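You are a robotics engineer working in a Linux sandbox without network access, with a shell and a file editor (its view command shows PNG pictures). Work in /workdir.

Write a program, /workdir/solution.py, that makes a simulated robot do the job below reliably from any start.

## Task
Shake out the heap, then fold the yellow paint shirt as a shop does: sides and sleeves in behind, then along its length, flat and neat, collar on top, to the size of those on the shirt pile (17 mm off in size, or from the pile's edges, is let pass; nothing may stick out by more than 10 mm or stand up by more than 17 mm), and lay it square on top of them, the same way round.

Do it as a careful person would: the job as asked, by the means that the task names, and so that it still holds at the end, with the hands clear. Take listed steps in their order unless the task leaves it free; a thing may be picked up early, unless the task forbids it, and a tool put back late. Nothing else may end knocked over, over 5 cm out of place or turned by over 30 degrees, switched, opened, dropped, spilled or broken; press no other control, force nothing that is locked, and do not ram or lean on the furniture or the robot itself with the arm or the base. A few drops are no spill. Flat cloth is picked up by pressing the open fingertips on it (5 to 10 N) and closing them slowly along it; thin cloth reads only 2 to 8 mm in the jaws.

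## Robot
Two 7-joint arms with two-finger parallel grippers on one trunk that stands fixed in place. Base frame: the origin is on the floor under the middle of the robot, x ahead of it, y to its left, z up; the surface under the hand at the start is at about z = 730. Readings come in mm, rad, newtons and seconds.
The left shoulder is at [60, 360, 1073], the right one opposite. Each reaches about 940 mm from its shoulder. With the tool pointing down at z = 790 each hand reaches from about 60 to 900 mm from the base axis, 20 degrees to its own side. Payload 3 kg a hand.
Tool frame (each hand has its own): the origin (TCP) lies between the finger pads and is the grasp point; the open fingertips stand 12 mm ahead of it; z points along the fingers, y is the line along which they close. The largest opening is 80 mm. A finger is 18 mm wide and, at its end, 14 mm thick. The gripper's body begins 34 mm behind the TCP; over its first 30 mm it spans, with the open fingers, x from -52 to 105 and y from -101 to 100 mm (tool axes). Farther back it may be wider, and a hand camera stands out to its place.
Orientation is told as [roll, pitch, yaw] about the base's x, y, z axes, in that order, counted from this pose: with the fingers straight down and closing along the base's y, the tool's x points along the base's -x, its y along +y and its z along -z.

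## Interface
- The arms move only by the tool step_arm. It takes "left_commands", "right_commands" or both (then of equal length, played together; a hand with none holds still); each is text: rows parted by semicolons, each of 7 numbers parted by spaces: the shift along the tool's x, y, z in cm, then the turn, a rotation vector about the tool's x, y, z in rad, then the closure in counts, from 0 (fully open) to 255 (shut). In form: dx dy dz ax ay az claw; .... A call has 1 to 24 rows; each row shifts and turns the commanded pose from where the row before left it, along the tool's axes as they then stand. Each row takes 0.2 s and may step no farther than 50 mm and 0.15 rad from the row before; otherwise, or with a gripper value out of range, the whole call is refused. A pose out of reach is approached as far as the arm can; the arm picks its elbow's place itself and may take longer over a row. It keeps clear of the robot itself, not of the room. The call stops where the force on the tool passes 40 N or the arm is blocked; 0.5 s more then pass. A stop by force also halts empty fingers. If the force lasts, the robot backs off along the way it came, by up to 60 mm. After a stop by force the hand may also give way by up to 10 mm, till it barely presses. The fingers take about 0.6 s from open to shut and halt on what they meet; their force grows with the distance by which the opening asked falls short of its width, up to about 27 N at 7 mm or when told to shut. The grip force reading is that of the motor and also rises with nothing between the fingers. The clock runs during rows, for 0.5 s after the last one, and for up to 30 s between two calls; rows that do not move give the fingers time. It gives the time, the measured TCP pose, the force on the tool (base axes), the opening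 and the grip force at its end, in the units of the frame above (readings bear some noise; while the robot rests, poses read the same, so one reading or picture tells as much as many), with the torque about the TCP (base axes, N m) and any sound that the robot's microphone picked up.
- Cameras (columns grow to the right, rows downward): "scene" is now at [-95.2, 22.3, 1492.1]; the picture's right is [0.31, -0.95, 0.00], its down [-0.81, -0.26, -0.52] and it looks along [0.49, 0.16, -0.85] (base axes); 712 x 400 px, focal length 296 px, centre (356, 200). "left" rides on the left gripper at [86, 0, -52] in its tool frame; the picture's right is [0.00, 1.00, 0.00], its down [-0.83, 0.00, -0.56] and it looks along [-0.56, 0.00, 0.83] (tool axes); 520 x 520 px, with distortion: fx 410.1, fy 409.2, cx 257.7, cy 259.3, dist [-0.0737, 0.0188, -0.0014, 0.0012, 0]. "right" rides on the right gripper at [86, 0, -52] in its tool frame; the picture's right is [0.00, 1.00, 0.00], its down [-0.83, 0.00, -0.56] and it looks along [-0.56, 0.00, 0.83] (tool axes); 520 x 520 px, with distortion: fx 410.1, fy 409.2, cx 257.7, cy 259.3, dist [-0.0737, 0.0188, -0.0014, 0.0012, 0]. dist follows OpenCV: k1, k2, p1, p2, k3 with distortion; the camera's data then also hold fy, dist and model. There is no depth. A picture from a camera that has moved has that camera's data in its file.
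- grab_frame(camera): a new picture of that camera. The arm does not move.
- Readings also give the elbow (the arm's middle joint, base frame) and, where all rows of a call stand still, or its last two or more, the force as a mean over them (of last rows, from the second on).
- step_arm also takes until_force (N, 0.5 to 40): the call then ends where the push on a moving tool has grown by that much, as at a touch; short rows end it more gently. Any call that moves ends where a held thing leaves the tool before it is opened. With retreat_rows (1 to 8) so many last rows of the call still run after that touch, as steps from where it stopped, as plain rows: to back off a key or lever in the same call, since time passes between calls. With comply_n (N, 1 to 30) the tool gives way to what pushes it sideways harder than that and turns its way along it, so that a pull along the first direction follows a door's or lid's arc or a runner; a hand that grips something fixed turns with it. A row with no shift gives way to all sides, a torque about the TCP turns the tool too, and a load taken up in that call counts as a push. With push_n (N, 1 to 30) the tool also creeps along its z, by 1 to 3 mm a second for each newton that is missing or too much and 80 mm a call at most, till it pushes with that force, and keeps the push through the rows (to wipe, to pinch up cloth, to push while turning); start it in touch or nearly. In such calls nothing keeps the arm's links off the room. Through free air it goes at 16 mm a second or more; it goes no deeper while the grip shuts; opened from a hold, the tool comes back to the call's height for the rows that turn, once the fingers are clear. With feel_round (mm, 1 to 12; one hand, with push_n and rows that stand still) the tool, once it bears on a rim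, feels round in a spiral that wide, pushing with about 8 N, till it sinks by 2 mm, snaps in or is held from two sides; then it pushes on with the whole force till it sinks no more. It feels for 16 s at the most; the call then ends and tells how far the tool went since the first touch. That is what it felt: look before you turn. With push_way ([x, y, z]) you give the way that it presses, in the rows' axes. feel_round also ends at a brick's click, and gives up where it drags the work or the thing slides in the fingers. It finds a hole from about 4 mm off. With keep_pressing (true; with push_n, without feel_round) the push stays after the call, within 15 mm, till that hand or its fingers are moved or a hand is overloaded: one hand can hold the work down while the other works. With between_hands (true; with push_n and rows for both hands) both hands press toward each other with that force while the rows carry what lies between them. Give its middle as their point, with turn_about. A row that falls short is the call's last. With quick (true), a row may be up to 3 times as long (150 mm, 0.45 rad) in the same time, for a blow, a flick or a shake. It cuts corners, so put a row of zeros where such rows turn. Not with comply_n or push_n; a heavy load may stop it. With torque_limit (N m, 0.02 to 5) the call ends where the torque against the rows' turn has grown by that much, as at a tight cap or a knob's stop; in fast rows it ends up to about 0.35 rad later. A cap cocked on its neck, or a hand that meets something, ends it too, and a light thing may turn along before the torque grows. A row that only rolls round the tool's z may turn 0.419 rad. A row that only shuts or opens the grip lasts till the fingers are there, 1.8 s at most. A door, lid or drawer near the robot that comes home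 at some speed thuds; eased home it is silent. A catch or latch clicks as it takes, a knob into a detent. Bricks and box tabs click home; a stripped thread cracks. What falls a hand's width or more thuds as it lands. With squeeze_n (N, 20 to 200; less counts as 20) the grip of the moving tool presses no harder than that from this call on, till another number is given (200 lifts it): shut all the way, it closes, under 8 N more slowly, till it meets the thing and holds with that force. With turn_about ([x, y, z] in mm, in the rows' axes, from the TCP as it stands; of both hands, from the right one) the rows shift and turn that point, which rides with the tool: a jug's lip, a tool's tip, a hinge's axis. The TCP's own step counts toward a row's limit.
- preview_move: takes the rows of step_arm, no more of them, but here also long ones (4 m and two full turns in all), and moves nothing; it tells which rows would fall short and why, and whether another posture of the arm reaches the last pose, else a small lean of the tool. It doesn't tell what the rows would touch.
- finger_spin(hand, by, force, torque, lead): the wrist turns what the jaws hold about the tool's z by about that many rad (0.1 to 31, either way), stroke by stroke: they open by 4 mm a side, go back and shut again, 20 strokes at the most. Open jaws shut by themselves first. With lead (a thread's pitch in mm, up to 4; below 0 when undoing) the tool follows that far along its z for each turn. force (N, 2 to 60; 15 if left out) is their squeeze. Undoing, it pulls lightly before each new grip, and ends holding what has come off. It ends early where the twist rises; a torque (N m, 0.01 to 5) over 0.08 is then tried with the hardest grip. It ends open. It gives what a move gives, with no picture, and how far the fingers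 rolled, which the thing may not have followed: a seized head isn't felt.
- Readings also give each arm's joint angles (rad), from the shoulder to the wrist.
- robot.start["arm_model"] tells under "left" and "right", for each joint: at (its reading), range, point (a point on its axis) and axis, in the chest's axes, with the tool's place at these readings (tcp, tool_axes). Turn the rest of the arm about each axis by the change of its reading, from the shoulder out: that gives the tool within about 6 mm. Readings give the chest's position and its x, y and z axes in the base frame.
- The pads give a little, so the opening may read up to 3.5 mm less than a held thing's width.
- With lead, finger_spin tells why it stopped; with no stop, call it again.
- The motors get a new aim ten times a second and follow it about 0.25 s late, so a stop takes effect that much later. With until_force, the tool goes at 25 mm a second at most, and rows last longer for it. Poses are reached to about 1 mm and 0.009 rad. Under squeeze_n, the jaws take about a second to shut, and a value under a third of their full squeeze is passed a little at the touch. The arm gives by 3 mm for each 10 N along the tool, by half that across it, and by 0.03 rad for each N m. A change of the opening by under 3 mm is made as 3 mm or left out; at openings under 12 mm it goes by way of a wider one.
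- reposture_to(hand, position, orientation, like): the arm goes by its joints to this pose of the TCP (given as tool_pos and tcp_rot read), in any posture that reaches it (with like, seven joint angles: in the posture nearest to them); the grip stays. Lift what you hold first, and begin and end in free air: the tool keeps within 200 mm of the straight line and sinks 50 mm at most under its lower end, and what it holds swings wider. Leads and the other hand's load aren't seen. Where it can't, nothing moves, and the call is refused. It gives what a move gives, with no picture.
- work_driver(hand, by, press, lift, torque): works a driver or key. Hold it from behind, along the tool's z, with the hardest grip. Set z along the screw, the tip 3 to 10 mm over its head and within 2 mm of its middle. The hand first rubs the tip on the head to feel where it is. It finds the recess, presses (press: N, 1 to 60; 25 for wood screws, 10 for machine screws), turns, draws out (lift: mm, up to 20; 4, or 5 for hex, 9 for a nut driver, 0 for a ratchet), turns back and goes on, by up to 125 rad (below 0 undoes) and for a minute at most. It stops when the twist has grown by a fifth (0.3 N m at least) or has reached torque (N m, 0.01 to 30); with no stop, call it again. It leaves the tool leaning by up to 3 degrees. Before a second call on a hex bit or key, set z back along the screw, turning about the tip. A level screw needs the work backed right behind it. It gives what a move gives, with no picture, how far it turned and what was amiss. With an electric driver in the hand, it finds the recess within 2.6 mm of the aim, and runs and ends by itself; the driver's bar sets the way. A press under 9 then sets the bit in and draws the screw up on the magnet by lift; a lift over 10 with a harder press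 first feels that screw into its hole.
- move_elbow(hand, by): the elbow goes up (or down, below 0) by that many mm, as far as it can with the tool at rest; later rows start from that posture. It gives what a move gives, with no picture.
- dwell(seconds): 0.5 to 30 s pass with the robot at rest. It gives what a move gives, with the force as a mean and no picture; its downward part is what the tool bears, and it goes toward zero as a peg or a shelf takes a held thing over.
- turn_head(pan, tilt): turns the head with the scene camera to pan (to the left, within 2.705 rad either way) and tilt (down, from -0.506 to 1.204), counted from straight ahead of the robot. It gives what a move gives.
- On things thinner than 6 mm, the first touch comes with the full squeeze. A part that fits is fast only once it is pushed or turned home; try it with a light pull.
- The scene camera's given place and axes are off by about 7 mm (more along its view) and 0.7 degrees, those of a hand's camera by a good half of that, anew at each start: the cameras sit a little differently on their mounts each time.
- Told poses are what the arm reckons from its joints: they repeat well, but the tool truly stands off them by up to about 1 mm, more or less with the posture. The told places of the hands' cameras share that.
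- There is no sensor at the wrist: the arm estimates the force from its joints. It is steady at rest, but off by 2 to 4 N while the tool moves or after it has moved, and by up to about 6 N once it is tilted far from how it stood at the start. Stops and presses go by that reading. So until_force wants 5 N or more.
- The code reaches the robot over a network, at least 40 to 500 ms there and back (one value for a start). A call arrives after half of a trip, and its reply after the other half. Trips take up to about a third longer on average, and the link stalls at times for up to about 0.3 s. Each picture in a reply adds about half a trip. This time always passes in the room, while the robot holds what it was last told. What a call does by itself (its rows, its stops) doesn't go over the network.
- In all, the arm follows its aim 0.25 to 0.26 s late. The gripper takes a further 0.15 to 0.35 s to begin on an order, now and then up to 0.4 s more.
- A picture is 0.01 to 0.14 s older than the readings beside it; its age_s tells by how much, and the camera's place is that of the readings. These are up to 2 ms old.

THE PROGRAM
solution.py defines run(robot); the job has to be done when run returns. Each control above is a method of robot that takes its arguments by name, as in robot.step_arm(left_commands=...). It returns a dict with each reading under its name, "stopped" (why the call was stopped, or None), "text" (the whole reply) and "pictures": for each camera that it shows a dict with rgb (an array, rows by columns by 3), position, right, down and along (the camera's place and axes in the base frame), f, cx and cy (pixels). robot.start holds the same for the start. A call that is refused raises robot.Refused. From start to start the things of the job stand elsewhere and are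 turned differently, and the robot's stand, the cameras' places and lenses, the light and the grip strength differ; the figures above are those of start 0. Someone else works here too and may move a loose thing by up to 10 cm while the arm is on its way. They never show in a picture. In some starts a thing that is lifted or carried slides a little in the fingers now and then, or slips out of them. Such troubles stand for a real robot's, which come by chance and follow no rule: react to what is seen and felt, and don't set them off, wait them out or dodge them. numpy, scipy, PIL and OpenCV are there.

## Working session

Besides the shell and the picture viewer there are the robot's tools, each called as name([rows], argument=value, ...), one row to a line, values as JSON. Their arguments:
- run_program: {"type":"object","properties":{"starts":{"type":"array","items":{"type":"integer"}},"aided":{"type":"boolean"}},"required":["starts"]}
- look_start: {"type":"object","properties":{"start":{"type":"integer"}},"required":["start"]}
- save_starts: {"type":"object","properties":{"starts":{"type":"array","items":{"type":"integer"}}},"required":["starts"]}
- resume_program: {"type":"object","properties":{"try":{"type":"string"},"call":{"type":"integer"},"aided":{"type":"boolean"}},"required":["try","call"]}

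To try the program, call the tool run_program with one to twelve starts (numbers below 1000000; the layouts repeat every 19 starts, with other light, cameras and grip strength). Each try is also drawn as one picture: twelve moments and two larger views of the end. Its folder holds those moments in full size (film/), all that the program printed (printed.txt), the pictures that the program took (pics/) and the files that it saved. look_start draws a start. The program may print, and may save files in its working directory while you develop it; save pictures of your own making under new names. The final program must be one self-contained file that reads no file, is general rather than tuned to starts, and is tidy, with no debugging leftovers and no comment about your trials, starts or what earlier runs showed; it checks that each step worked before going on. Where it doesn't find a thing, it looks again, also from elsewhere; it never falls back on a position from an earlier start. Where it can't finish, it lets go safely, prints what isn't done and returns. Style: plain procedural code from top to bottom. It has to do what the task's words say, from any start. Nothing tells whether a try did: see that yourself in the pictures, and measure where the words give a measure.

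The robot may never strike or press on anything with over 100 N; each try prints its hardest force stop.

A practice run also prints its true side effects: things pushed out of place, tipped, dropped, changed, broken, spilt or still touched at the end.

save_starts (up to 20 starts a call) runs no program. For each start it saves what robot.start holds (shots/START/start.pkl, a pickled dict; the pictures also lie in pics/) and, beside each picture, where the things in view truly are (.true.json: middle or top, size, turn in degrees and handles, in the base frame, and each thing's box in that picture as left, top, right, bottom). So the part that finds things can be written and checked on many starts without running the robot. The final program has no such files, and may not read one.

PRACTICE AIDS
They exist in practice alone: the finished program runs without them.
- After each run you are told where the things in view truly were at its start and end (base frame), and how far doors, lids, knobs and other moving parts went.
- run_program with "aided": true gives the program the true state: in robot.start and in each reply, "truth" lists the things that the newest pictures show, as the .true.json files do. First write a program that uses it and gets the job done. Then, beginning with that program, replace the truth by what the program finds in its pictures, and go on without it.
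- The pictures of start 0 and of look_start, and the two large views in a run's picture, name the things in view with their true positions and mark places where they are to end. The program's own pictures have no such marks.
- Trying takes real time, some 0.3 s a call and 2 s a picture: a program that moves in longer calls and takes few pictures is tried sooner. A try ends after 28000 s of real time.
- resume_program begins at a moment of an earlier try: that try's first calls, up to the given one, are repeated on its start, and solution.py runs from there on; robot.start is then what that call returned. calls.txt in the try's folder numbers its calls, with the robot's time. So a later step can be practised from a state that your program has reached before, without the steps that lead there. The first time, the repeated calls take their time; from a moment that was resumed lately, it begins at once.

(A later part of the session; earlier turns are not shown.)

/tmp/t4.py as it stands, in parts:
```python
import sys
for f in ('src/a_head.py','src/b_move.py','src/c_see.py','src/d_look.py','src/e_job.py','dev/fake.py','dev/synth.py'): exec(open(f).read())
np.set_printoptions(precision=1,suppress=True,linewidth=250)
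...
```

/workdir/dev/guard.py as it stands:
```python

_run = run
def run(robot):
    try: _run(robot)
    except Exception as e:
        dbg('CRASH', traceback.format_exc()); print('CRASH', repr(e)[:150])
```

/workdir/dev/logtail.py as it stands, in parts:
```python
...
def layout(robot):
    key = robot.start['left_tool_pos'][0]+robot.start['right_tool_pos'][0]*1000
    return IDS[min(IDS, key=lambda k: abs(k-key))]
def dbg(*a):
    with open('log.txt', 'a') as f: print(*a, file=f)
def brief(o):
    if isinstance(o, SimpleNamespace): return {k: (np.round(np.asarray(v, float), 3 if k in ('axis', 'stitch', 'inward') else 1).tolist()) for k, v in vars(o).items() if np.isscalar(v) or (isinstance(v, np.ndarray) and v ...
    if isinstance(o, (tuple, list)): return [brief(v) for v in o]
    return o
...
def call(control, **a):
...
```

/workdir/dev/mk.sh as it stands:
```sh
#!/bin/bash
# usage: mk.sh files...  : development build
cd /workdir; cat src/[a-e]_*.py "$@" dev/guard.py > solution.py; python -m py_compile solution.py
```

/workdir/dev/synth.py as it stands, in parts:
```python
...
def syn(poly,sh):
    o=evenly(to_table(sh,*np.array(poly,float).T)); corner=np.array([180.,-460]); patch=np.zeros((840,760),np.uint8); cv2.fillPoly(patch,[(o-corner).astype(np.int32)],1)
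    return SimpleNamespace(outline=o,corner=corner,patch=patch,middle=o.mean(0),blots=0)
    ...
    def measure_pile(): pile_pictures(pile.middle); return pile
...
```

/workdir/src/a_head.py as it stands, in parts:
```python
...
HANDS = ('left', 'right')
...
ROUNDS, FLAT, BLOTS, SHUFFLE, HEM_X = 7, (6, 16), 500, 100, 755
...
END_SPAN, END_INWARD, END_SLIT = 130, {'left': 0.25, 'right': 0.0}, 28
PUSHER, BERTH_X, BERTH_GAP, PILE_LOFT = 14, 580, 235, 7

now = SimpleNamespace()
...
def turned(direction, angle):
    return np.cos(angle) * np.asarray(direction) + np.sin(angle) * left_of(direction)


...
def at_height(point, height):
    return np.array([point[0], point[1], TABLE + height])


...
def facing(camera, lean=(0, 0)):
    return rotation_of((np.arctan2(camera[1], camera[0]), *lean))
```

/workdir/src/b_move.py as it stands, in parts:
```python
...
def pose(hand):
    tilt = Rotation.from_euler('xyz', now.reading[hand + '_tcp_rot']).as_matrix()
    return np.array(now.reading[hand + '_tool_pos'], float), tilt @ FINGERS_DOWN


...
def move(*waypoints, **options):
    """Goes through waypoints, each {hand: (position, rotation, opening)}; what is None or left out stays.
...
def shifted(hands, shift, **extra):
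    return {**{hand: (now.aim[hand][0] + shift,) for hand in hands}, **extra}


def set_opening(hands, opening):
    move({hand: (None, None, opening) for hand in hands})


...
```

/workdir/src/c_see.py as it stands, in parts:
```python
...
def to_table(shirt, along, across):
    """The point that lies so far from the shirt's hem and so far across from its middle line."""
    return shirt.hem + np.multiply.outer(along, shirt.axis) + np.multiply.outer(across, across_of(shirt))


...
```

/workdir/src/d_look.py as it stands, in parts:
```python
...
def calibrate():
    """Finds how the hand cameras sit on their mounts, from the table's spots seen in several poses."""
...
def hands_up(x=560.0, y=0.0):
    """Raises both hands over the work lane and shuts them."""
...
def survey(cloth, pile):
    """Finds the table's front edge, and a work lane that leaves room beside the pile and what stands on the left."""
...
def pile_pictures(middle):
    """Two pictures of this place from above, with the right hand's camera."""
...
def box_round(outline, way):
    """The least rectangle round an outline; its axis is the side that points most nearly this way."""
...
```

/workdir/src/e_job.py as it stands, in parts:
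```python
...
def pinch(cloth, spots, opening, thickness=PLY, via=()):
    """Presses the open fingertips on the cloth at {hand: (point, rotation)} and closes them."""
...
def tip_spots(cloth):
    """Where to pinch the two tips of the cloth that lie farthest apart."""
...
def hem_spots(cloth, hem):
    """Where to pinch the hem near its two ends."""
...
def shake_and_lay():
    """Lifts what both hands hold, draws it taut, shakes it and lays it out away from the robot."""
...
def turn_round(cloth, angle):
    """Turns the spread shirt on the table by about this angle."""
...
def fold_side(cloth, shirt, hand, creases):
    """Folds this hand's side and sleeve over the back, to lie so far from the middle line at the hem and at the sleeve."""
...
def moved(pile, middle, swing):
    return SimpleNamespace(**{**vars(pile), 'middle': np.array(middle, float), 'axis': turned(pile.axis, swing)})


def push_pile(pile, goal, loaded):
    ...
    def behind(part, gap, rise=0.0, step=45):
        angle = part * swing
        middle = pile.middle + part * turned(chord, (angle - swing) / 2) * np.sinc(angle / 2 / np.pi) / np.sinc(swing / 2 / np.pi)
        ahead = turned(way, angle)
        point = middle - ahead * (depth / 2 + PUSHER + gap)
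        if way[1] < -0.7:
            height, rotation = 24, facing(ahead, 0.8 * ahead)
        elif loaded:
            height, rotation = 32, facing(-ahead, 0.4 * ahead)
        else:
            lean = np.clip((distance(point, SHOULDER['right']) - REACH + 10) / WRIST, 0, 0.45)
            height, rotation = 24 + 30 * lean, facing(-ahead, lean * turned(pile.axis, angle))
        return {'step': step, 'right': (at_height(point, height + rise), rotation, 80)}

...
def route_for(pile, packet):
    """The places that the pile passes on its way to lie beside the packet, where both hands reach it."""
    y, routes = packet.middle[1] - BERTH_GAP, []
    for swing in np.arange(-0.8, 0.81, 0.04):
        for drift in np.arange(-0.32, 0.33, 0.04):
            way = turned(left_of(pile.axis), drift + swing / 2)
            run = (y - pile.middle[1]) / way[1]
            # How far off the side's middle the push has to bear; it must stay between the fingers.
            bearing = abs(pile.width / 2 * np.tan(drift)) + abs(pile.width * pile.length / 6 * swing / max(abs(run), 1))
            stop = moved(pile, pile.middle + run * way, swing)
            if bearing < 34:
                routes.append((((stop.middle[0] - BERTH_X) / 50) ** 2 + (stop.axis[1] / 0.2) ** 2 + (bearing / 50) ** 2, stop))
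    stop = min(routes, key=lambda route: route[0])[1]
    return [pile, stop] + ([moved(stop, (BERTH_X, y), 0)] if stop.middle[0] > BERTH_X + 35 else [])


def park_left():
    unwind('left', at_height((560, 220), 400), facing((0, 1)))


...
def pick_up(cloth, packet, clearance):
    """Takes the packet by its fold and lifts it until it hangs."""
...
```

```bash
cd /workdir && python /tmp/t4.py 6 -60 | cut -c1-250 | sed -n '/== len/,$p'
```

```text
== len
155.7 gap159 | l [747   8 854] err0 ey296..321 ex165 m0.75 dq0.14 q[ 0.1  1.   0.5  1.3 -0.2  0.8 -1.1] | r [ 747 -126  853] err0 ey-446..-409 ex170 m0.63 dq0.21 q[-0.4  1.1  1.   1.4 -0.8  1.  -0.9]
157.2 gap159 | l [747   8 747] err0 ey284..292 ex366 m0.54 dq0.09 q[ 0.1  1.2  0.4  1.2 -0.2  0.7 -1.1] | r [ 747 -126  746] err0 ey-405..-396 ex373 m0.46 dq0.07 q[-0.3  1.3  0.9  1.3 -0.9  0.9 -0.9]
158.1 gap159 | l [747   8 744] err0 ey283..283 ex374 m0.54 dq0.01 q[ 0.1  1.2  0.4  1.2 -0.2  0.7 -1.1] | r [ 747 -126  742] err0 ey-396..-396 ex382 m0.46 dq0.01 q[-0.3  1.3  0.9  1.3 -0.9  0.9 -0.9]
159.0 gap159 | l [747   8 740] err0 ey283..283 ex374 m0.53 dq0.01 q[ 0.1  1.2  0.4  1.2 -0.2  0.7 -1.1] | r [ 747 -126  739] err0 ey-395..-395 ex382 m0.45 dq0.01 q[-0.3  1.3  0.9  1.3 -0.9  0.9 -0.9]
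159.9 gap159 | l [747   8 740] err0 ey283..283 ex374 m0.53 dq0.00 q[ 0.1  1.2  0.4  1.2 -0.2  0.7 -1.1] | r [ 747 -126  739] err0 ey-395..-395 ex382 m0.45 dq0.00 q[-0.3  1.3  0.9  1.3 -0.9  0.9 -0.9]
163.6 gap130 | l [383   5 790] err0 ey213..299 ex168 m0.58 dq0.27 q[ 0.9  0.4 -0.   2.4 -1.7  0.4  0.9] | r [ 383 -125  790] err0 ey-442..-354 ex175 m0.35 dq0.24 q[-0.5  0.5  1.   2.7 -2.1  0.7  0.8]
164.5 gap130 | l [383   5 790] err0 ey213..213 ex189 m0.63 dq0.00 q[ 0.9  0.4 -0.   2.4 -1.7  0.4  0.9] | r [ 383 -125  790] err0 ey-381..-381 ex257 m0.37 dq0.00 q[-0.5  0.5  1.   2.7 -2.1  0.7  0.8]
166.0 gap130 | l [358   5 870] err0 ey218..269 ex135 m0.47 dq0.14 q[ 0.9  0.1  0.   2.6 -1.4  0.4  0.6] | r [ 358 -125  870] err0 ey-376..-274 ex75 m0.26 dq0.36 q[-0.6 -0.2  1.2  2.8 -1.7  0.1  0.8]
   reposture left [-0.   0.   0.5  1.8 -0.2  1.4 -1. ]
   reposture right [-1.4  0.5  1.9  2.  -0.6  1.5 -0.9]
166.9 gap271 | l [ 560  140 1150] err0 ey321..321 ex141 m1.21 dq0.00 q[-0.   0.   0.5  1.8 -0.2  1.4 -1. ] | r [ 560 -260 1150] err0 ey-462..-462 ex153 m0.94 dq0.00 q[-1.4  0.5  1.9  2.  -0.6  1.5 -0.9]
== fetch
   reposture left [-0.1 -0.1  0.4  2.1  0.1  1.2 -1.3]
168.8 gap450 | r [ 647 -489 1074] err0 ey-527..-476 ex142 m0.96 dq0.09 q[-1.5  0.6  1.6  2.  -1.1  1.1 -1.1]
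170.3 gap389 | r [ 646 -352 1058] err0 ey-498..-429 ex160 m0.99 dq0.21 q[-0.9  0.4  1.3  2.  -1.2  1.5 -0.7]
173.8 gap442 | r [ 708 -622  754] err0 ey-610..-454 ex213 m0.47 dq0.14 q[-1.1  1.3  1.   1.5 -1.1  1.  -1.4]
178.1 gap638 | r [ 640 -411  884] err0 ey-608..-585 ex226 m0.48 dq0.09 q[-1.2  0.9  1.3  2.  -1.1  1.1 -1.1]
182.6 gap549 | r [ 773 -284  754] err0 ey-582..-484 ex236 m0.32 dq0.13 q[-0.6  1.4  1.1  1.3 -1.3  1.2 -2.6]
184.9 gap530 | r [ 716 -284  884] err0 ey-533..-500 ex317 m0.35 dq0.10 q[-0.8  1.2  1.3  1.7 -1.2  1.3 -2.5]
188.4 gap415 | r [ 580 -284 1080] err0 ey-533..-470 ex182 m0.61 dq0.13 q[-1.3  0.5  1.7  2.  -0.8  1.5 -0.9]
189.9 gap180 | r [ 580 -145 1064] err0 ey-430..-343 ex198 m1.06 dq0.28 q[-0.3  0.6  1.1  1.7 -1.   1.9 -0.6]
== pick
   reposture right [-1.4  0.5  1.9  2.  -0.6  1.5 -0.9]
   reposture left [-0.   0.   0.5  1.8 -0.2  1.4 -1. ]
192.2 gap148 | l [532   8 854] err0 ey305..320 ex143 m0.85 dq0.13 q[ 0.1  0.5  0.5  2.2 -0.1  0.4 -1. ] | r [ 532 -125  852] err0 ey-461..-435 ex158 m0.78 dq0.14 q[-0.6  0.7  1.1  2.2 -0.9  0.8 -0.5]
193.7 gap148 | l [532   8 753] err0 ey281..297 ex286 m0.81 dq0.09 q[ 0.2  0.7  0.4  2.1 -0.2  0.2 -1. ] | r [ 532 -125  751] err0 ey-431..-422 ex304 m0.82 dq0.11 q[-0.4  0.8  0.8  2.2 -1.1  0.7 -0.4]
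194.6 gap148 | l [532   8 749] err0 ey281..281 ex316 m0.81 dq0.01 q[ 0.2  0.7  0.4  2.1 -0.2  0.2 -1. ] | r [ 532 -125  747] err0 ey-421..-421 ex335 m0.88 dq0.01 q[-0.4  0.8  0.8  2.2 -1.1  0.6 -0.4]
195.5 gap148 | l [532   8 746] err0 ey280..280 ex318 m0.80 dq0.01 q[ 0.2  0.7  0.4  2.1 -0.2  0.2 -1. ] | r [ 532 -125  744] err0 ey-421..-421 ex336 m0.87 dq0.01 q[-0.4  0.9  0.8  2.2 -1.1  0.6 -0.4]
196.4 gap148 | l [532   8 743] err0 ey279..279 ex319 m0.80 dq0.01 q[ 0.2  0.7  0.4  2.1 -0.2  0.2 -1. ] | r [ 532 -125  741] err0 ey-420..-420 ex337 m0.87 dq0.01 q[-0.4  0.9  0.8  2.1 -1.1  0.6 -0.4]
197.3 gap148 | l [532   8 739] err0 ey278..278 ex320 m0.79 dq0.01 q[ 0.2  0.7  0.4  2.1 -0.2  0.2 -1. ] | r [ 532 -125  737] err0 ey-420..-420 ex339 m0.86 dq0.01 q[-0.4  0.9  0.8  2.1 -1.1  0.6 -0.4]
198.2 gap148 | l [532   8 739] err0 ey278..278 ex320 m0.79 dq0.00 q[ 0.2  0.7  0.4  2.1 -0.2  0.2 -1. ] | r [ 532 -125  737] err0 ey-420..-420 ex339 m0.86 dq0.00 q[-0.4  0.9  0.8  2.1 -1.1  0.6 -0.4]
201.7 gap148 | l [ 382    8 1006] err0 ey284..327 ex28 m0.36 dq0.11 q[ 0.3 -0.3  0.5  2.7  0.2  0.3 -0.9] | r [ 382 -125 1004] err0 ey-521..-401 ex118 m0.30 dq0.27 q[-1.6  0.7  2.3  2.7 -1.   0.9 -0.2]
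== lay
205.2 gap147 | l [ 697 -217 1014] err0 ey185..315 ex53 m0.45 dq0.20 q[ 0.5  0.9  0.4  1.1 -0.7  0.8 -0.4] | r [ 708 -350 1013] err0 ey-548..-524 ex116 m0.32 dq0.08 q[-1.2  0.7  1.4  2.1 -1.2  0.6 -0.9]
209.5 gap147 | l [ 488 -234  800] err0 ey141..186 ex250 m0.79 dq0.08 q[ 0.8  0.8  0.1  1.6 -1.2  0.4  0.4] | r [ 498 -367  799] err0 ey-597..-548 ex173 m0.49 dq0.09 q[-1.4  0.8  1.1  2.5 -2.3  0.5 -0.1]
210.4 gap147 | l [ 488 -234  800] err0 ey141..141 ex250 m0.89 dq0.00 q[ 0.8  0.8  0.1  1.6 -1.2  0.4  0.4] | r [ 498 -367  799] err0 ey-597..-597 ex173 m0.49 dq0.00 q[-1.4  0.8  1.1  2.5 -2.3  0.5 -0.1]
213.1 gap147 | l [ 430 -239  896] err0 ey135..221 ex226 m0.91 dq0.22 q[ 0.3  0.8  0.8  1.7 -0.4  0.7 -0.3] | r [ 440 -371  894] err0 ey-600..-492 ex98 m0.26 dq0.54 q[-1.8  0.5  1.7  2.7 -0.8  0.8 -1.1]
== insp
   reposture left [-0.1 -0.1  0.4  2.1  0.1  1.2 -1.3]
215.0 gap415 | r [ 580 -284 1080] err0 ey-514..-370 ex104 m0.44 dq0.15 q[-1.5  0.1  1.8  2.1 -0.5  1.2 -1.1]
216.5 gap180 | r [ 580 -145 1064] err0 ey-287..-158 ex134 m0.86 dq0.26 q[-1.6 -0.6  2.   1.7 -0.2  1.5 -1.1]
== ret
   reposture right [-1.4  0.5  1.9  2.  -0.6  1.5 -0.9]
   reposture left [-0.   0.   0.5  1.8 -0.2  1.4 -1. ]
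217.4 gap271 | l [ 560  140 1150] err0 ey321..321 ex141 m1.21 dq0.00 q[-0.   0.   0.5  1.8 -0.2  1.4 -1. ] | r [ 560 -260 1150] err0 ey-462..-462 ex153 m0.94 dq0.00 q[-1.4  0.5  1.9  2.  -0.6  1.5 -0.9]
   reposture left [-0.1 -0.1  0.4  2.1  0.1  1.2 -1.3]
221.9 gap425 | r [ 451 -353  779] err180 ey-522..-330 ex71 m0.00 dq0.87 q[-2.9 -0.4  2.9  2.5 -2.7  0.1  2.1]
SETBACK ret a move was out of reach
SETBACK ret a move was out of reach
222.8 gap603 | l [ 560  220 1130] err0 ey335..335 ex98 m0.98 dq0.00 q[-0.1 -0.1  0.4  2.1  0.   1.2 -1.3] | r [ 451 -353  779] err0 ey-330..-330 ex245 m0.00 dq0.00 q[-2.9 -0.4  2.9  2.5 -2.7  0.1  2.1]
223.9 gap607 | l [ 560  220 1190] err0 ey335..335 ex93 m1.04 dq0.08 q[-0.1 -0.1  0.4  1.9  0.1  1.4 -1.3] | r [ 451 -353  839] err0 ey-329..-324 ex195 m0.10 dq0.30 q[-2.5 -0.2  2.4  2.5 -2.5 -0.1  1.8]
   reposture left [-0.   0.   0.5  1.8 -0.2  1.4 -1. ]
   reposture right [-1.4  0.5  1.9  2.  -0.6  1.5 -0.9]
224.8 gap271 | l [ 560  140 1150] err0 ey321..321 ex141 m1.21 dq0.00 q[-0.   0.   0.5  1.8 -0.2  1.4 -1. ] | r [ 560 -260 1150] err0 ey-462..-462 ex153 m0.94 dq0.00 q[-1.4  0.5  1.9  2.  -0.6  1.5 -0.9]
== insp2
226.7 gap306 | r [ 647 -489 1074] err0 ey-527..-476 ex142 m0.96 dq0.09 q[-1.5  0.6  1.6  2.  -1.1  1.1 -1.1]
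228.2 gap279 | r [ 646 -352 1058] err0 ey-498..-429 ex160 m0.99 dq0.21 q[-0.9  0.4  1.3  2.  -1.2  1.5 -0.7]
6 -60.0 t228  s2:EY405  len:G130  ret:ERR180 M0.00 [([708, -500], 0), ([631, -295], 5), ([580, -295], 5)]
```

```bash
cd /workdir && python - <<'EOF'
def sub(f,a,b):
    s=open(f).read(); assert s.count(a)==1,(f,a,s.count(a)); open(f,'w').write(s.replace(a,b))
sub('src/e_job.py','''        if way[1] < -0.7:
            height, rotation = 24, facing(ahead, 0.8 * ahead)
        elif loaded:
            height, rotation = 32, facing(-ahead, 0.4 * ahead)
        else:
''','''        if loaded:      # leaned so far that the hand stays clear of the shirt on top
            height, rotation = 24, facing(ahead, (0.7 - rise / 260) * ahead)
        else:
''')
sub('src/e_job.py',"PUSHER + gap)","PUSHER + gap)")
sub('src/a_head.py',"PUSHER, BERTH_X, BERTH_GAP, PILE_LOFT = 14, 580, 235, 7","PUSHER, BERTH_X, BERTH_GAP, PILE_LOFT = 14, 585, 235, 7")
sub('src/e_job.py',"([moved(stop, (BERTH_X, y), 0)] if stop.middle[0] > BERTH_X + 35 else [])","([moved(stop, (BERTH_X + 10, y), 0)] if stop.middle[0] > BERTH_X + 40 else [])")
EOF
PAR=0 python /tmp/t4.py > /tmp/o1.txt 2>&1 & PAR=1 python /tmp/t4.py > /tmp/o2.txt 2>&1; wait; cat /tmp/o1.txt /tmp/o2.txt
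```

```text
0 -50 t221  s2:EY409  len:G130  [([666, -536], 8), ([594, -285], 1)]
2 -50 t218  s2:EY409  len:G130  [([574, -487], 30), ([557, -285], -2)]
4 -50 t219  s2:EY409  len:G130  [([647, -500], 13), ([593, -285], 2)]
6 -60 t237  s2:EY405  len:G130  ret:M0.07 [([708, -500], 0), ([631, -295], 5), ([595, -295], 5)]
8 -50 t239  r1:ERR4  r2:ERR4  r3:ERR4  s2:EY409  len:G130  ret:M0.09 [([820, -499], 11), ([694, -285], 13), ([595, -285], 13)]
10 -50 t219  s2:EY409  len:G130  [([583, -479], 0), ([583, -285], 0)]
12 -50 t223  s2:EY409  len:G130  [([457, -577], -15), ([574, -285], -1)]
14 -50 t220  s2:EY409  len:G130  [([638, -514], 0), ([592, -285], 0)]
16 -50 t226  r1:ERR4  r2:ERR4  r3:ERR4  s2:EY409  len:G130  [([749, -610], 10), ([598, -285], 3)]
18 -50 t220  s2:EY409  len:G130  [([620, -492], 0), ([587, -285], 0)]
1 -8 t219  s2:EY423  len:G130  [([652, -419], 30), ([593, -243], 2)]
3 -50 t222  r1:ERR4  r2:ERR4  r3:ERR4  s2:EY409  len:G130  [([726, -529], 34), ([588, -285], 2)]
5 -50 t219  s2:EY409  len:G130  [([544, -453], -10), ([574, -285], -1)]
7 -50 t238  s2:EY409  len:G130  ret:M0.11 [([691, -539], -15), ([650, -285], 1), ([595, -285], 1)]
9 -50 t219  s2:EY409  len:G130  [([592, -507], 33), ([566, -285], -1)]
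11 -14 t234  s2:EY420  len:G130  [([641, -417], -20), ([636, -249], 1), ([595, -249], 1)]
13 -50 t220  r1:ERR4  r2:ERR4  r3:ERR4  s2:EY409  len:G130  [([663, -508], 20), ([592, -285], 2)]
15 -50 t241  slv:G122  s1:G128  s2:EY403  len:G130  fetch:M0.07 ret:ERR44 M0.08 [([784, -509], -25), ([779, -285], 5), ([595, -285], 5)]
17 -50 t221  s2:EY409  len:G130  lay:M0.06 [([518, -565], 30), ([517, -285], -7)]
```

```bash
cd /workdir && cat > dev/dry.py <<'EOF'
def pile_truth(tag):
    call('grab_frame', camera='scene')
    dbg('PILE', tag, [(t['name'][7:11], t['centre'], t['yaw']) for t in now.reading.get('truth', []) if 'folded' in t['name']])
_push = push_pile
def push_pile(pile, goal, loaded):
    dbg('PUSH', brief(pile), brief(goal))
    _push(pile, goal, loaded); pile_truth('after')
def run(robot):
    global look, check_unmoved, check_hold, read_shirt
    k = layout(robot); dbg('LAYOUT', k)
    now.robot, now.reading, now.mount, now.lane, now.route = robot, robot.start, {}, -40.0, []
    now.aim = {hand: pose(hand) for hand in HANDS}
    now.opening = dict.fromkeys(HANDS, 80)
    calibrate(); cloth = look(); pile = measure_pile(); survey(cloth, pile); dbg('SURVEY', now.front, now.lane); pile_truth('start')
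    hands_up()
    check_unmoved = lambda *a: None; check_hold = lambda *a: None
    pinch(cloth, {'left': tip_spots(cloth)['left']}, 50, thickness=9)
    R = facing((0, 1))
    move(shifted(['left'], [15, 0, 80]), {'left': (at_height((520, 150), 500), R)}, {'left': (at_height((now.front + 420, 400), 500), R)}, {'left': (at_height((now.front + 420, 400), 200), R)})
    set_opening(['left'], 60); move(shifted(['left'], [0, 0, 100])); hands_up()
    end = max(690, now.front + 425)
    sh = SimpleNamespace(hem=np.array([end + 22., now.lane]), axis=np.array([-1., 0]))
    L = [(0,160),(255,160),(270,205),(325,235),(360,205),(430,55)]; Rr = [(u,-v) for u,v in L[::-1]]
    def step(n, f, *a):
        dbg('==', n)
        try: return f(*a)
        except Setback as e:
            dbg('SETBACK', n, e); set_opening(HANDS, 30); move(shifted(HANDS, [0, 0, 100])); hands_up()
    hem = lambda s: SimpleNamespace(ends=to_table(s, np.zeros(2), np.array([160, -160])), inward=s.axis)
    c = syn(L + Rr, sh)
    if k in (0, 1, 3, 15):
        near = SimpleNamespace(hem=np.array([end - 400., now.lane]), axis=np.array([1., 0])); cn = syn(L + Rr, near)
        step('r2', lambda: (pinch(cn, hem_spots(cn, hem(near)), 38, 0), shake_and_lay(), hands_up()))
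        step('turn', lambda: (turn_round(c, 3.1 if k < 2 else -3.1), hands_up()))
        step('r3', lambda: (pinch(c, hem_spots(c, hem(sh)), 38, 0), shake_and_lay(), hands_up()))
    def read_shirt(): hands_up(); return c, None, sh
    if k in (0, 1, 3, 6, 15): step('slv', draw_out_sleeves, sh)
    sh = SimpleNamespace(hem=np.array([max(HEM_X, now.front + 450), now.lane]), axis=turned(sh.axis, {6: 0.1, 1: -0.1}.get(k, 0))); c = syn(L + Rr, sh)
    p = syn([(215,92),(430,92),(430,-92),(215,-92)], sh)
    def look(h=0): hands_up(); return p
    if k in (0, 1, 3, 6, 15):
        step('s1', lambda: (fold_side(c, sh, 'left', np.array([86, 92])), hands_up()))
        step('s2', lambda: (fold_side(c, sh, 'right', np.array([86, 92])), hands_up()))
        c = syn([(0,86),(410,92),(430,55),(430,-55),(410,-92),(0,-86)], sh)
        step('len', fold_length, c, box_round(c.outline, sh.axis), 215)
    packet = box_round(p.outline, sh.axis)
    berth = step('fetch', fetch_pile, packet) or now.route[-1]
    step('pick', lambda: (hands_up(), pick_up(p, packet, 35)))
    step('lay', lay_on, berth, 227)
    step('insp', lambda: (park_left(), pile_pictures(berth.middle)))
    step('ret', return_pile)
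    step('insp2', pile_pictures, pile.middle)
EOF
dev/mk.sh dev/logtail.py dev/synth.py dev/dry.py
```

```text
(no output)
```

run_program(starts=[0,1,2,3,6,8,9,11,12,15,16,17], aided=true)

```text
start 0: the program ran to its end; ended at 236 s after 140 calls; force stops 9, the hardest at 42 N; side effects: shirt pile was pushed out of place; picture: runs/015_start0/film.png
truly, at the start (base frame, mm): yellow paint shirt middle [385.0, 59.0, 762.0], its own corners (two of the hem, then the upper outer ends) [[464.0, 63.0, 731.0], [392.0, 54.0, 731.0], [336.0, 157.0, 731.0], [440.0, -18.0, 731.0]], the middle of its top edge [301.0, 81.0, 735.0], 20% lying open; laundry tray middle [623.0, 414.0, 755.0], turned -12.0 degrees; folded purple paint shirt middle [666.0, -536.0, 761.0], turned -82.0 degrees
truly, at the end (base frame, mm): yellow paint shirt middle [616.0, 370.0, 773.0], its own corners (two of the hem, then the upper outer ends) [[584.0, 451.0, 736.0], [626.0, 299.0, 735.0], [659.0, 331.0, 802.0], [655.0, 359.0, 735.0]], the middle of its top edge [668.0, 334.0, 746.0], 16% lying open; folded purple paint shirt middle [612.0, -306.0, 761.0], turned -87.0 degrees; folded teal paint shirt middle [615.0, -301.0, 740.0], turned -87.0 degrees

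start 1: the program ran to its end; ended at 247 s after 139 calls; force stops 9, the hardest at 40 N; side effects: shirt pile was pushed out of place; picture: runs/015_start1/film.png
truly, at the start (base frame, mm): yellow paint shirt middle [441.0, 77.0, 762.0], its own corners (two of the hem, then the upper outer ends) [[362.0, 73.0, 731.0], [434.0, 82.0, 731.0], [490.0, -21.0, 731.0], [386.0, 154.0, 731.0]], the middle of its top edge [525.0, 55.0, 735.0], 20% lying open; laundry tray middle [647.0, 418.0, 755.0], turned -15.0 degrees
truly, at the end (base frame, mm): yellow paint shirt middle [653.0, 406.0, 762.0], its own corners (two of the hem, then the upper outer ends) [[704.0, 386.0, 736.0], [629.0, 423.0, 735.0], [664.0, 428.0, 736.0], [675.0, 458.0, 741.0]], the middle of its top edge [734.0, 385.0, 758.0], 20% lying open; folded purple paint shirt middle [600.0, -284.0, 761.0], turned -82.0 degrees; folded teal paint shirt middle [600.0, -274.0, 740.0], turned -82.0 degrees

start 2: the program ran to its end; ended at 141 s after 86 calls; force stops 2, the hardest at 40 N; side effects: shirt pile was pushed out of place; picture: runs/015_start2/film.png
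truly, at the start (base frame, mm): yellow paint shirt middle [391.0, 27.0, 762.0], its own corners (two of the hem, then the upper outer ends) [[312.0, 23.0, 731.0], [384.0, 32.0, 731.0], [440.0, -71.0, 731.0], [336.0, 104.0, 731.0]], the middle of its top edge [475.0, 5.0, 735.0], 20% lying open; laundry tray middle [654.0, 416.0, 755.0], turned 1.0 degrees
truly, at the end (base frame, mm): yellow paint shirt middle [611.0, 383.0, 766.0], its own corners (two of the hem, then the upper outer ends) [[631.0, 424.0, 735.0], [574.0, 386.0, 736.0], [603.0, 421.0, 735.0], [660.0, 429.0, 744.0]], the middle of its top edge [647.0, 381.0, 735.0], 18% lying open; folded purple paint shirt middle [600.0, -362.0, 761.0], turned -101.0 degrees; folded teal paint shirt middle [599.0, -359.0, 740.0], turned -99.0 degrees

start 3: the program ran to its end; ended at 252 s after 146 calls; force stops 8, the hardest at 40 N; side effects: shirt pile was pushed out of place; picture: runs/015_start3/film.png
truly, at the start (base frame, mm): yellow paint shirt middle [485.0, 9.0, 762.0], its own corners (two of the hem, then the upper outer ends) [[564.0, 13.0, 731.0], [492.0, 4.0, 731.0], [436.0, 107.0, 731.0], [540.0, -68.0, 731.0]], the middle of its top edge [401.0, 31.0, 735.0], 20% lying open; laundry tray middle [727.0, 397.0, 755.0], turned 5.0 degrees; folded purple paint shirt middle [726.0, -529.0, 761.0], turned -56.0 degrees; folded teal paint shirt middle [728.0, -540.0, 740.0], turned -59.0 degrees
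truly, at the end (base frame, mm): yellow paint shirt middle [710.0, 377.0, 764.0], its own corners (two of the hem, then the upper outer ends) [[785.0, 494.0, 736.0], [673.0, 436.0, 739.0], [747.0, 448.0, 756.0], [735.0, 384.0, 735.0]], the middle of its top edge [765.0, 354.0, 742.0], 19% lying open; folded purple paint shirt middle [621.0, -338.0, 761.0], turned -82.0 degrees; folded teal paint shirt middle [623.0, -329.0, 740.0], turned -81.0 degrees

start 6: the program ran to its end; ended at 178 s after 98 calls; force stops 5, the hardest at 40 N; side effects: shirt pile was pushed out of place; picture: runs/015_start6/film.png
truly, at the start (base frame, mm): yellow paint shirt middle [441.0, 27.0, 762.0], its own corners (two of the hem, then the upper outer ends) [[362.0, 23.0, 731.0], [434.0, 32.0, 731.0], [490.0, -71.0, 731.0], [386.0, 104.0, 731.0]], the middle of its top edge [525.0, 5.0, 735.0], 20% lying open; laundry tray middle [669.0, 366.0, 755.0], turned 13.0 degrees
truly, at the end (base frame, mm): yellow paint shirt middle [653.0, 380.0, 763.0], its own corners (two of the hem, then the upper outer ends) [[709.0, 424.0, 736.0], [640.0, 386.0, 736.0], [654.0, 416.0, 735.0], [672.0, 466.0, 746.0]], the middle of its top edge [698.0, 370.0, 743.0], 20% lying open; folded purple paint shirt middle [599.0, -316.0, 761.0], turned -83.0 degrees; folded teal paint shirt middle [609.0, -319.0, 740.0], turned -84.0 degrees; laundry tray middle [669.0, 366.0, 755.0], turned 13.0 degrees
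CRASH Setback('stopped in row 1 (right hand): the force on the tool passed its limit at 40 N (the readings are from after the stop); the commanded pose is n

start 8: the program ran to its end; ended at 147 s after 89 calls; force stops 3, the hardest at 40 N; side effects: shirt pile was pushed out of place; picture: runs/015_start8/film.png
truly, at the start (base frame, mm): yellow paint shirt middle [491.0, 77.0, 762.0], its own corners (two of the hem, then the upper outer ends) [[412.0, 73.0, 731.0], [484.0, 82.0, 731.0], [540.0, -21.0, 731.0], [436.0, 154.0, 731.0]], the middle of its top edge [575.0, 55.0, 735.0], 20% lying open; folded purple paint shirt middle [820.0, -499.0, 761.0], turned -79.0 degrees; folded teal paint shirt middle [822.0, -501.0, 740.0], turned -81.0 degrees
truly, at the end (base frame, mm): yellow paint shirt middle [721.0, 382.0, 768.0], its own corners (two of the hem, then the upper outer ends) [[730.0, 425.0, 739.0], [698.0, 391.0, 735.0], [706.0, 416.0, 741.0], [753.0, 437.0, 753.0]], the middle of its top edge [739.0, 391.0, 740.0], 20% lying open; folded purple paint shirt middle [838.0, -421.0, 761.0], turned -95.0 degrees; folded teal paint shirt middle [823.0, -435.0, 740.0], turned -103.0 degrees

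start 9: the program ran to its end; ended at 144 s after 89 calls; force stops 2, the hardest at 40 N; side effects: shirt pile was pushed out of place; picture: runs/015_start9/film.png
truly, at the start (base frame, mm): yellow paint shirt middle [391.0, 27.0, 762.0], its own corners (two of the hem, then the upper outer ends) [[312.0, 23.0, 731.0], [384.0, 32.0, 731.0], [440.0, -71.0, 731.0], [336.0, 104.0, 731.0]], the middle of its top edge [475.0, 5.0, 735.0], 20% lying open; laundry tray middle [611.0, 386.0, 755.0], turned 3.0 degrees; folded purple paint shirt middle [592.0, -507.0, 761.0], turned -57.0 degrees; folded teal paint shirt middle [595.0, -518.0, 740.0], turned -60.0 degrees
truly, at the end (base frame, mm): yellow paint shirt middle [613.0, 381.0, 768.0], its own corners (two of the hem, then the upper outer ends) [[650.0, 417.0, 735.0], [586.0, 378.0, 735.0], [624.0, 419.0, 735.0], [626.0, 451.0, 760.0]], the middle of its top edge [667.0, 359.0, 757.0], 17% lying open; folded purple paint shirt middle [555.0, -336.0, 761.0], turned -83.0 degrees; folded teal paint shirt middle [557.0, -325.0, 740.0], turned -82.0 degrees

start 11: the program ran to its end; ended at 127 s after 86 calls; force stops 2, the hardest at 40 N; side effects: shirt pile was pushed out of place; picture: runs/015_start11/film.png
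truly, at the start (base frame, mm): yellow paint shirt middle [391.0, 127.0, 762.0], its own corners (two of the hem, then the upper outer ends) [[312.0, 123.0, 731.0], [384.0, 132.0, 731.0], [440.0, 29.0, 731.0], [336.0, 204.0, 731.0]], the middle of its top edge [475.0, 105.0, 735.0], 20% lying open; laundry tray middle [662.0, 495.0, 755.0], turned -5.0 degrees
truly, at the end (base frame, mm): yellow paint shirt middle [607.0, 376.0, 775.0], its own corners (two of the hem, then the upper outer ends) [[620.0, 413.0, 736.0], [572.0, 375.0, 732.0], [587.0, 410.0, 735.0], [613.0, 434.0, 755.0]], the middle of its top edge [657.0, 374.0, 781.0], 17% lying open; folded purple paint shirt middle [603.0, -314.0, 761.0], turned -85.0 degrees; folded teal paint shirt middle [605.0, -304.0, 740.0], turned -85.0 degrees

start 12: the program ran to its end; ended at 167 s after 87 calls; force stops 2, the hardest at 40 N; side effects: shirt pile was pushed out of place; picture: runs/015_start12/film.png
truly, at the start (base frame, mm): yellow paint shirt middle [391.0, 27.0, 762.0], its own corners (two of the hem, then the upper outer ends) [[312.0, 23.0, 731.0], [384.0, 32.0, 731.0], [440.0, -71.0, 731.0], [336.0, 104.0, 731.0]], the middle of its top edge [475.0, 5.0, 735.0], 20% lying open; laundry tray middle [643.0, 382.0, 755.0], turned -17.0 degrees
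truly, at the end (base frame, mm): yellow paint shirt middle [615.0, 383.0, 762.0], its own corners (two of the hem, then the upper outer ends) [[628.0, 424.0, 736.0], [584.0, 380.0, 736.0], [602.0, 400.0, 735.0], [613.0, 433.0, 767.0]], the middle of its top edge [653.0, 379.0, 751.0], 21% lying open; folded purple paint shirt middle [549.0, -314.0, 761.0], turned -92.0 degrees; folded teal paint shirt middle [552.0, -309.0, 740.0], turned -92.0 degrees

start 15: the program ran to its end; ended at 286 s after 145 calls; force stops 9, the hardest at 40 N; side effects: shirt pile was pushed out of place; picture: runs/015_start15/film.png
truly, at the start (base frame, mm): yellow paint shirt middle [541.0, 27.0, 762.0], its own corners (two of the hem, then the upper outer ends) [[462.0, 22.0, 731.0], [534.0, 31.0, 731.0], [590.0, -71.0, 731.0], [486.0, 104.0, 731.0]], the middle of its top edge [625.0, 5.0, 735.0], 20% lying open
truly, at the end (base frame, mm): yellow paint shirt middle [763.0, 376.0, 770.0], its own corners (two of the hem, then the upper outer ends) [[812.0, 420.0, 736.0], [693.0, 338.0, 736.0], [744.0, 375.0, 735.0], [782.0, 438.0, 756.0]], the middle of its top edge [809.0, 368.0, 753.0], 16% lying open; folded purple paint shirt middle [805.0, -315.0, 761.0], turned -87.0 degrees; folded teal paint shirt middle [806.0, -307.0, 740.0], turned -86.0 degrees

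start 16: the program ran to its end; ended at 176 s after 88 calls; force stops 2, the hardest at 40 N; side effects: shirt pile was pushed out of place; picture: runs/015_start16/film.png
truly, at the start (base frame, mm): yellow paint shirt middle [485.0, 9.0, 762.0], its own corners (two of the hem, then the upper outer ends) [[564.0, 13.0, 731.0], [492.0, 4.0, 731.0], [436.0, 107.0, 731.0], [540.0, -68.0, 731.0]], the middle of its top edge [401.0, 31.0, 735.0], 20% lying open; laundry tray middle [687.0, 400.0, 755.0], turned -8.0 degrees
truly, at the end (base frame, mm): yellow paint shirt middle [720.0, 372.0, 765.0], its own corners (two of the hem, then the upper outer ends) [[704.0, 501.0, 736.0], [637.0, 343.0, 736.0], [737.0, 407.0, 799.0], [795.0, 377.0, 735.0]], the middle of its top edge [793.0, 360.0, 758.0], 18% lying open; folded purple paint shirt middle [641.0, -338.0, 761.0], turned -86.0 degrees; folded teal paint shirt middle [639.0, -327.0, 740.0], turned -86.0 degrees

start 17: the program ran to its end; ended at 113 s after 73 calls; force stops 1, the hardest at 40 N; side effects: shirt pile was pushed out of place; picture: runs/015_start17/film.png
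truly, at the start (base frame, mm): yellow paint shirt middle [391.0, 27.0, 762.0], its own corners (two of the hem, then the upper outer ends) [[312.0, 23.0, 731.0], [384.0, 32.0, 731.0], [440.0, -71.0, 731.0], [336.0, 104.0, 731.0]], the middle of its top edge [475.0, 5.0, 735.0], 20% lying open; laundry tray middle [664.0, 403.0, 755.0], turned -6.0 degrees
truly, at the end (base frame, mm): yellow paint shirt middle [622.0, 367.0, 775.0], its own corners (two of the hem, then the upper outer ends) [[637.0, 425.0, 736.0], [585.0, 402.0, 735.0], [614.0, 406.0, 747.0], [640.0, 405.0, 791.0]], the middle of its top edge [661.0, 368.0, 736.0], 16% lying open; folded purple paint shirt middle [461.0, -287.0, 761.0], turned -76.0 degrees; folded teal paint shirt middle [463.0, -286.0, 740.0], turned -78.0 degrees
CRASH Setback('a move was out of reach')
```

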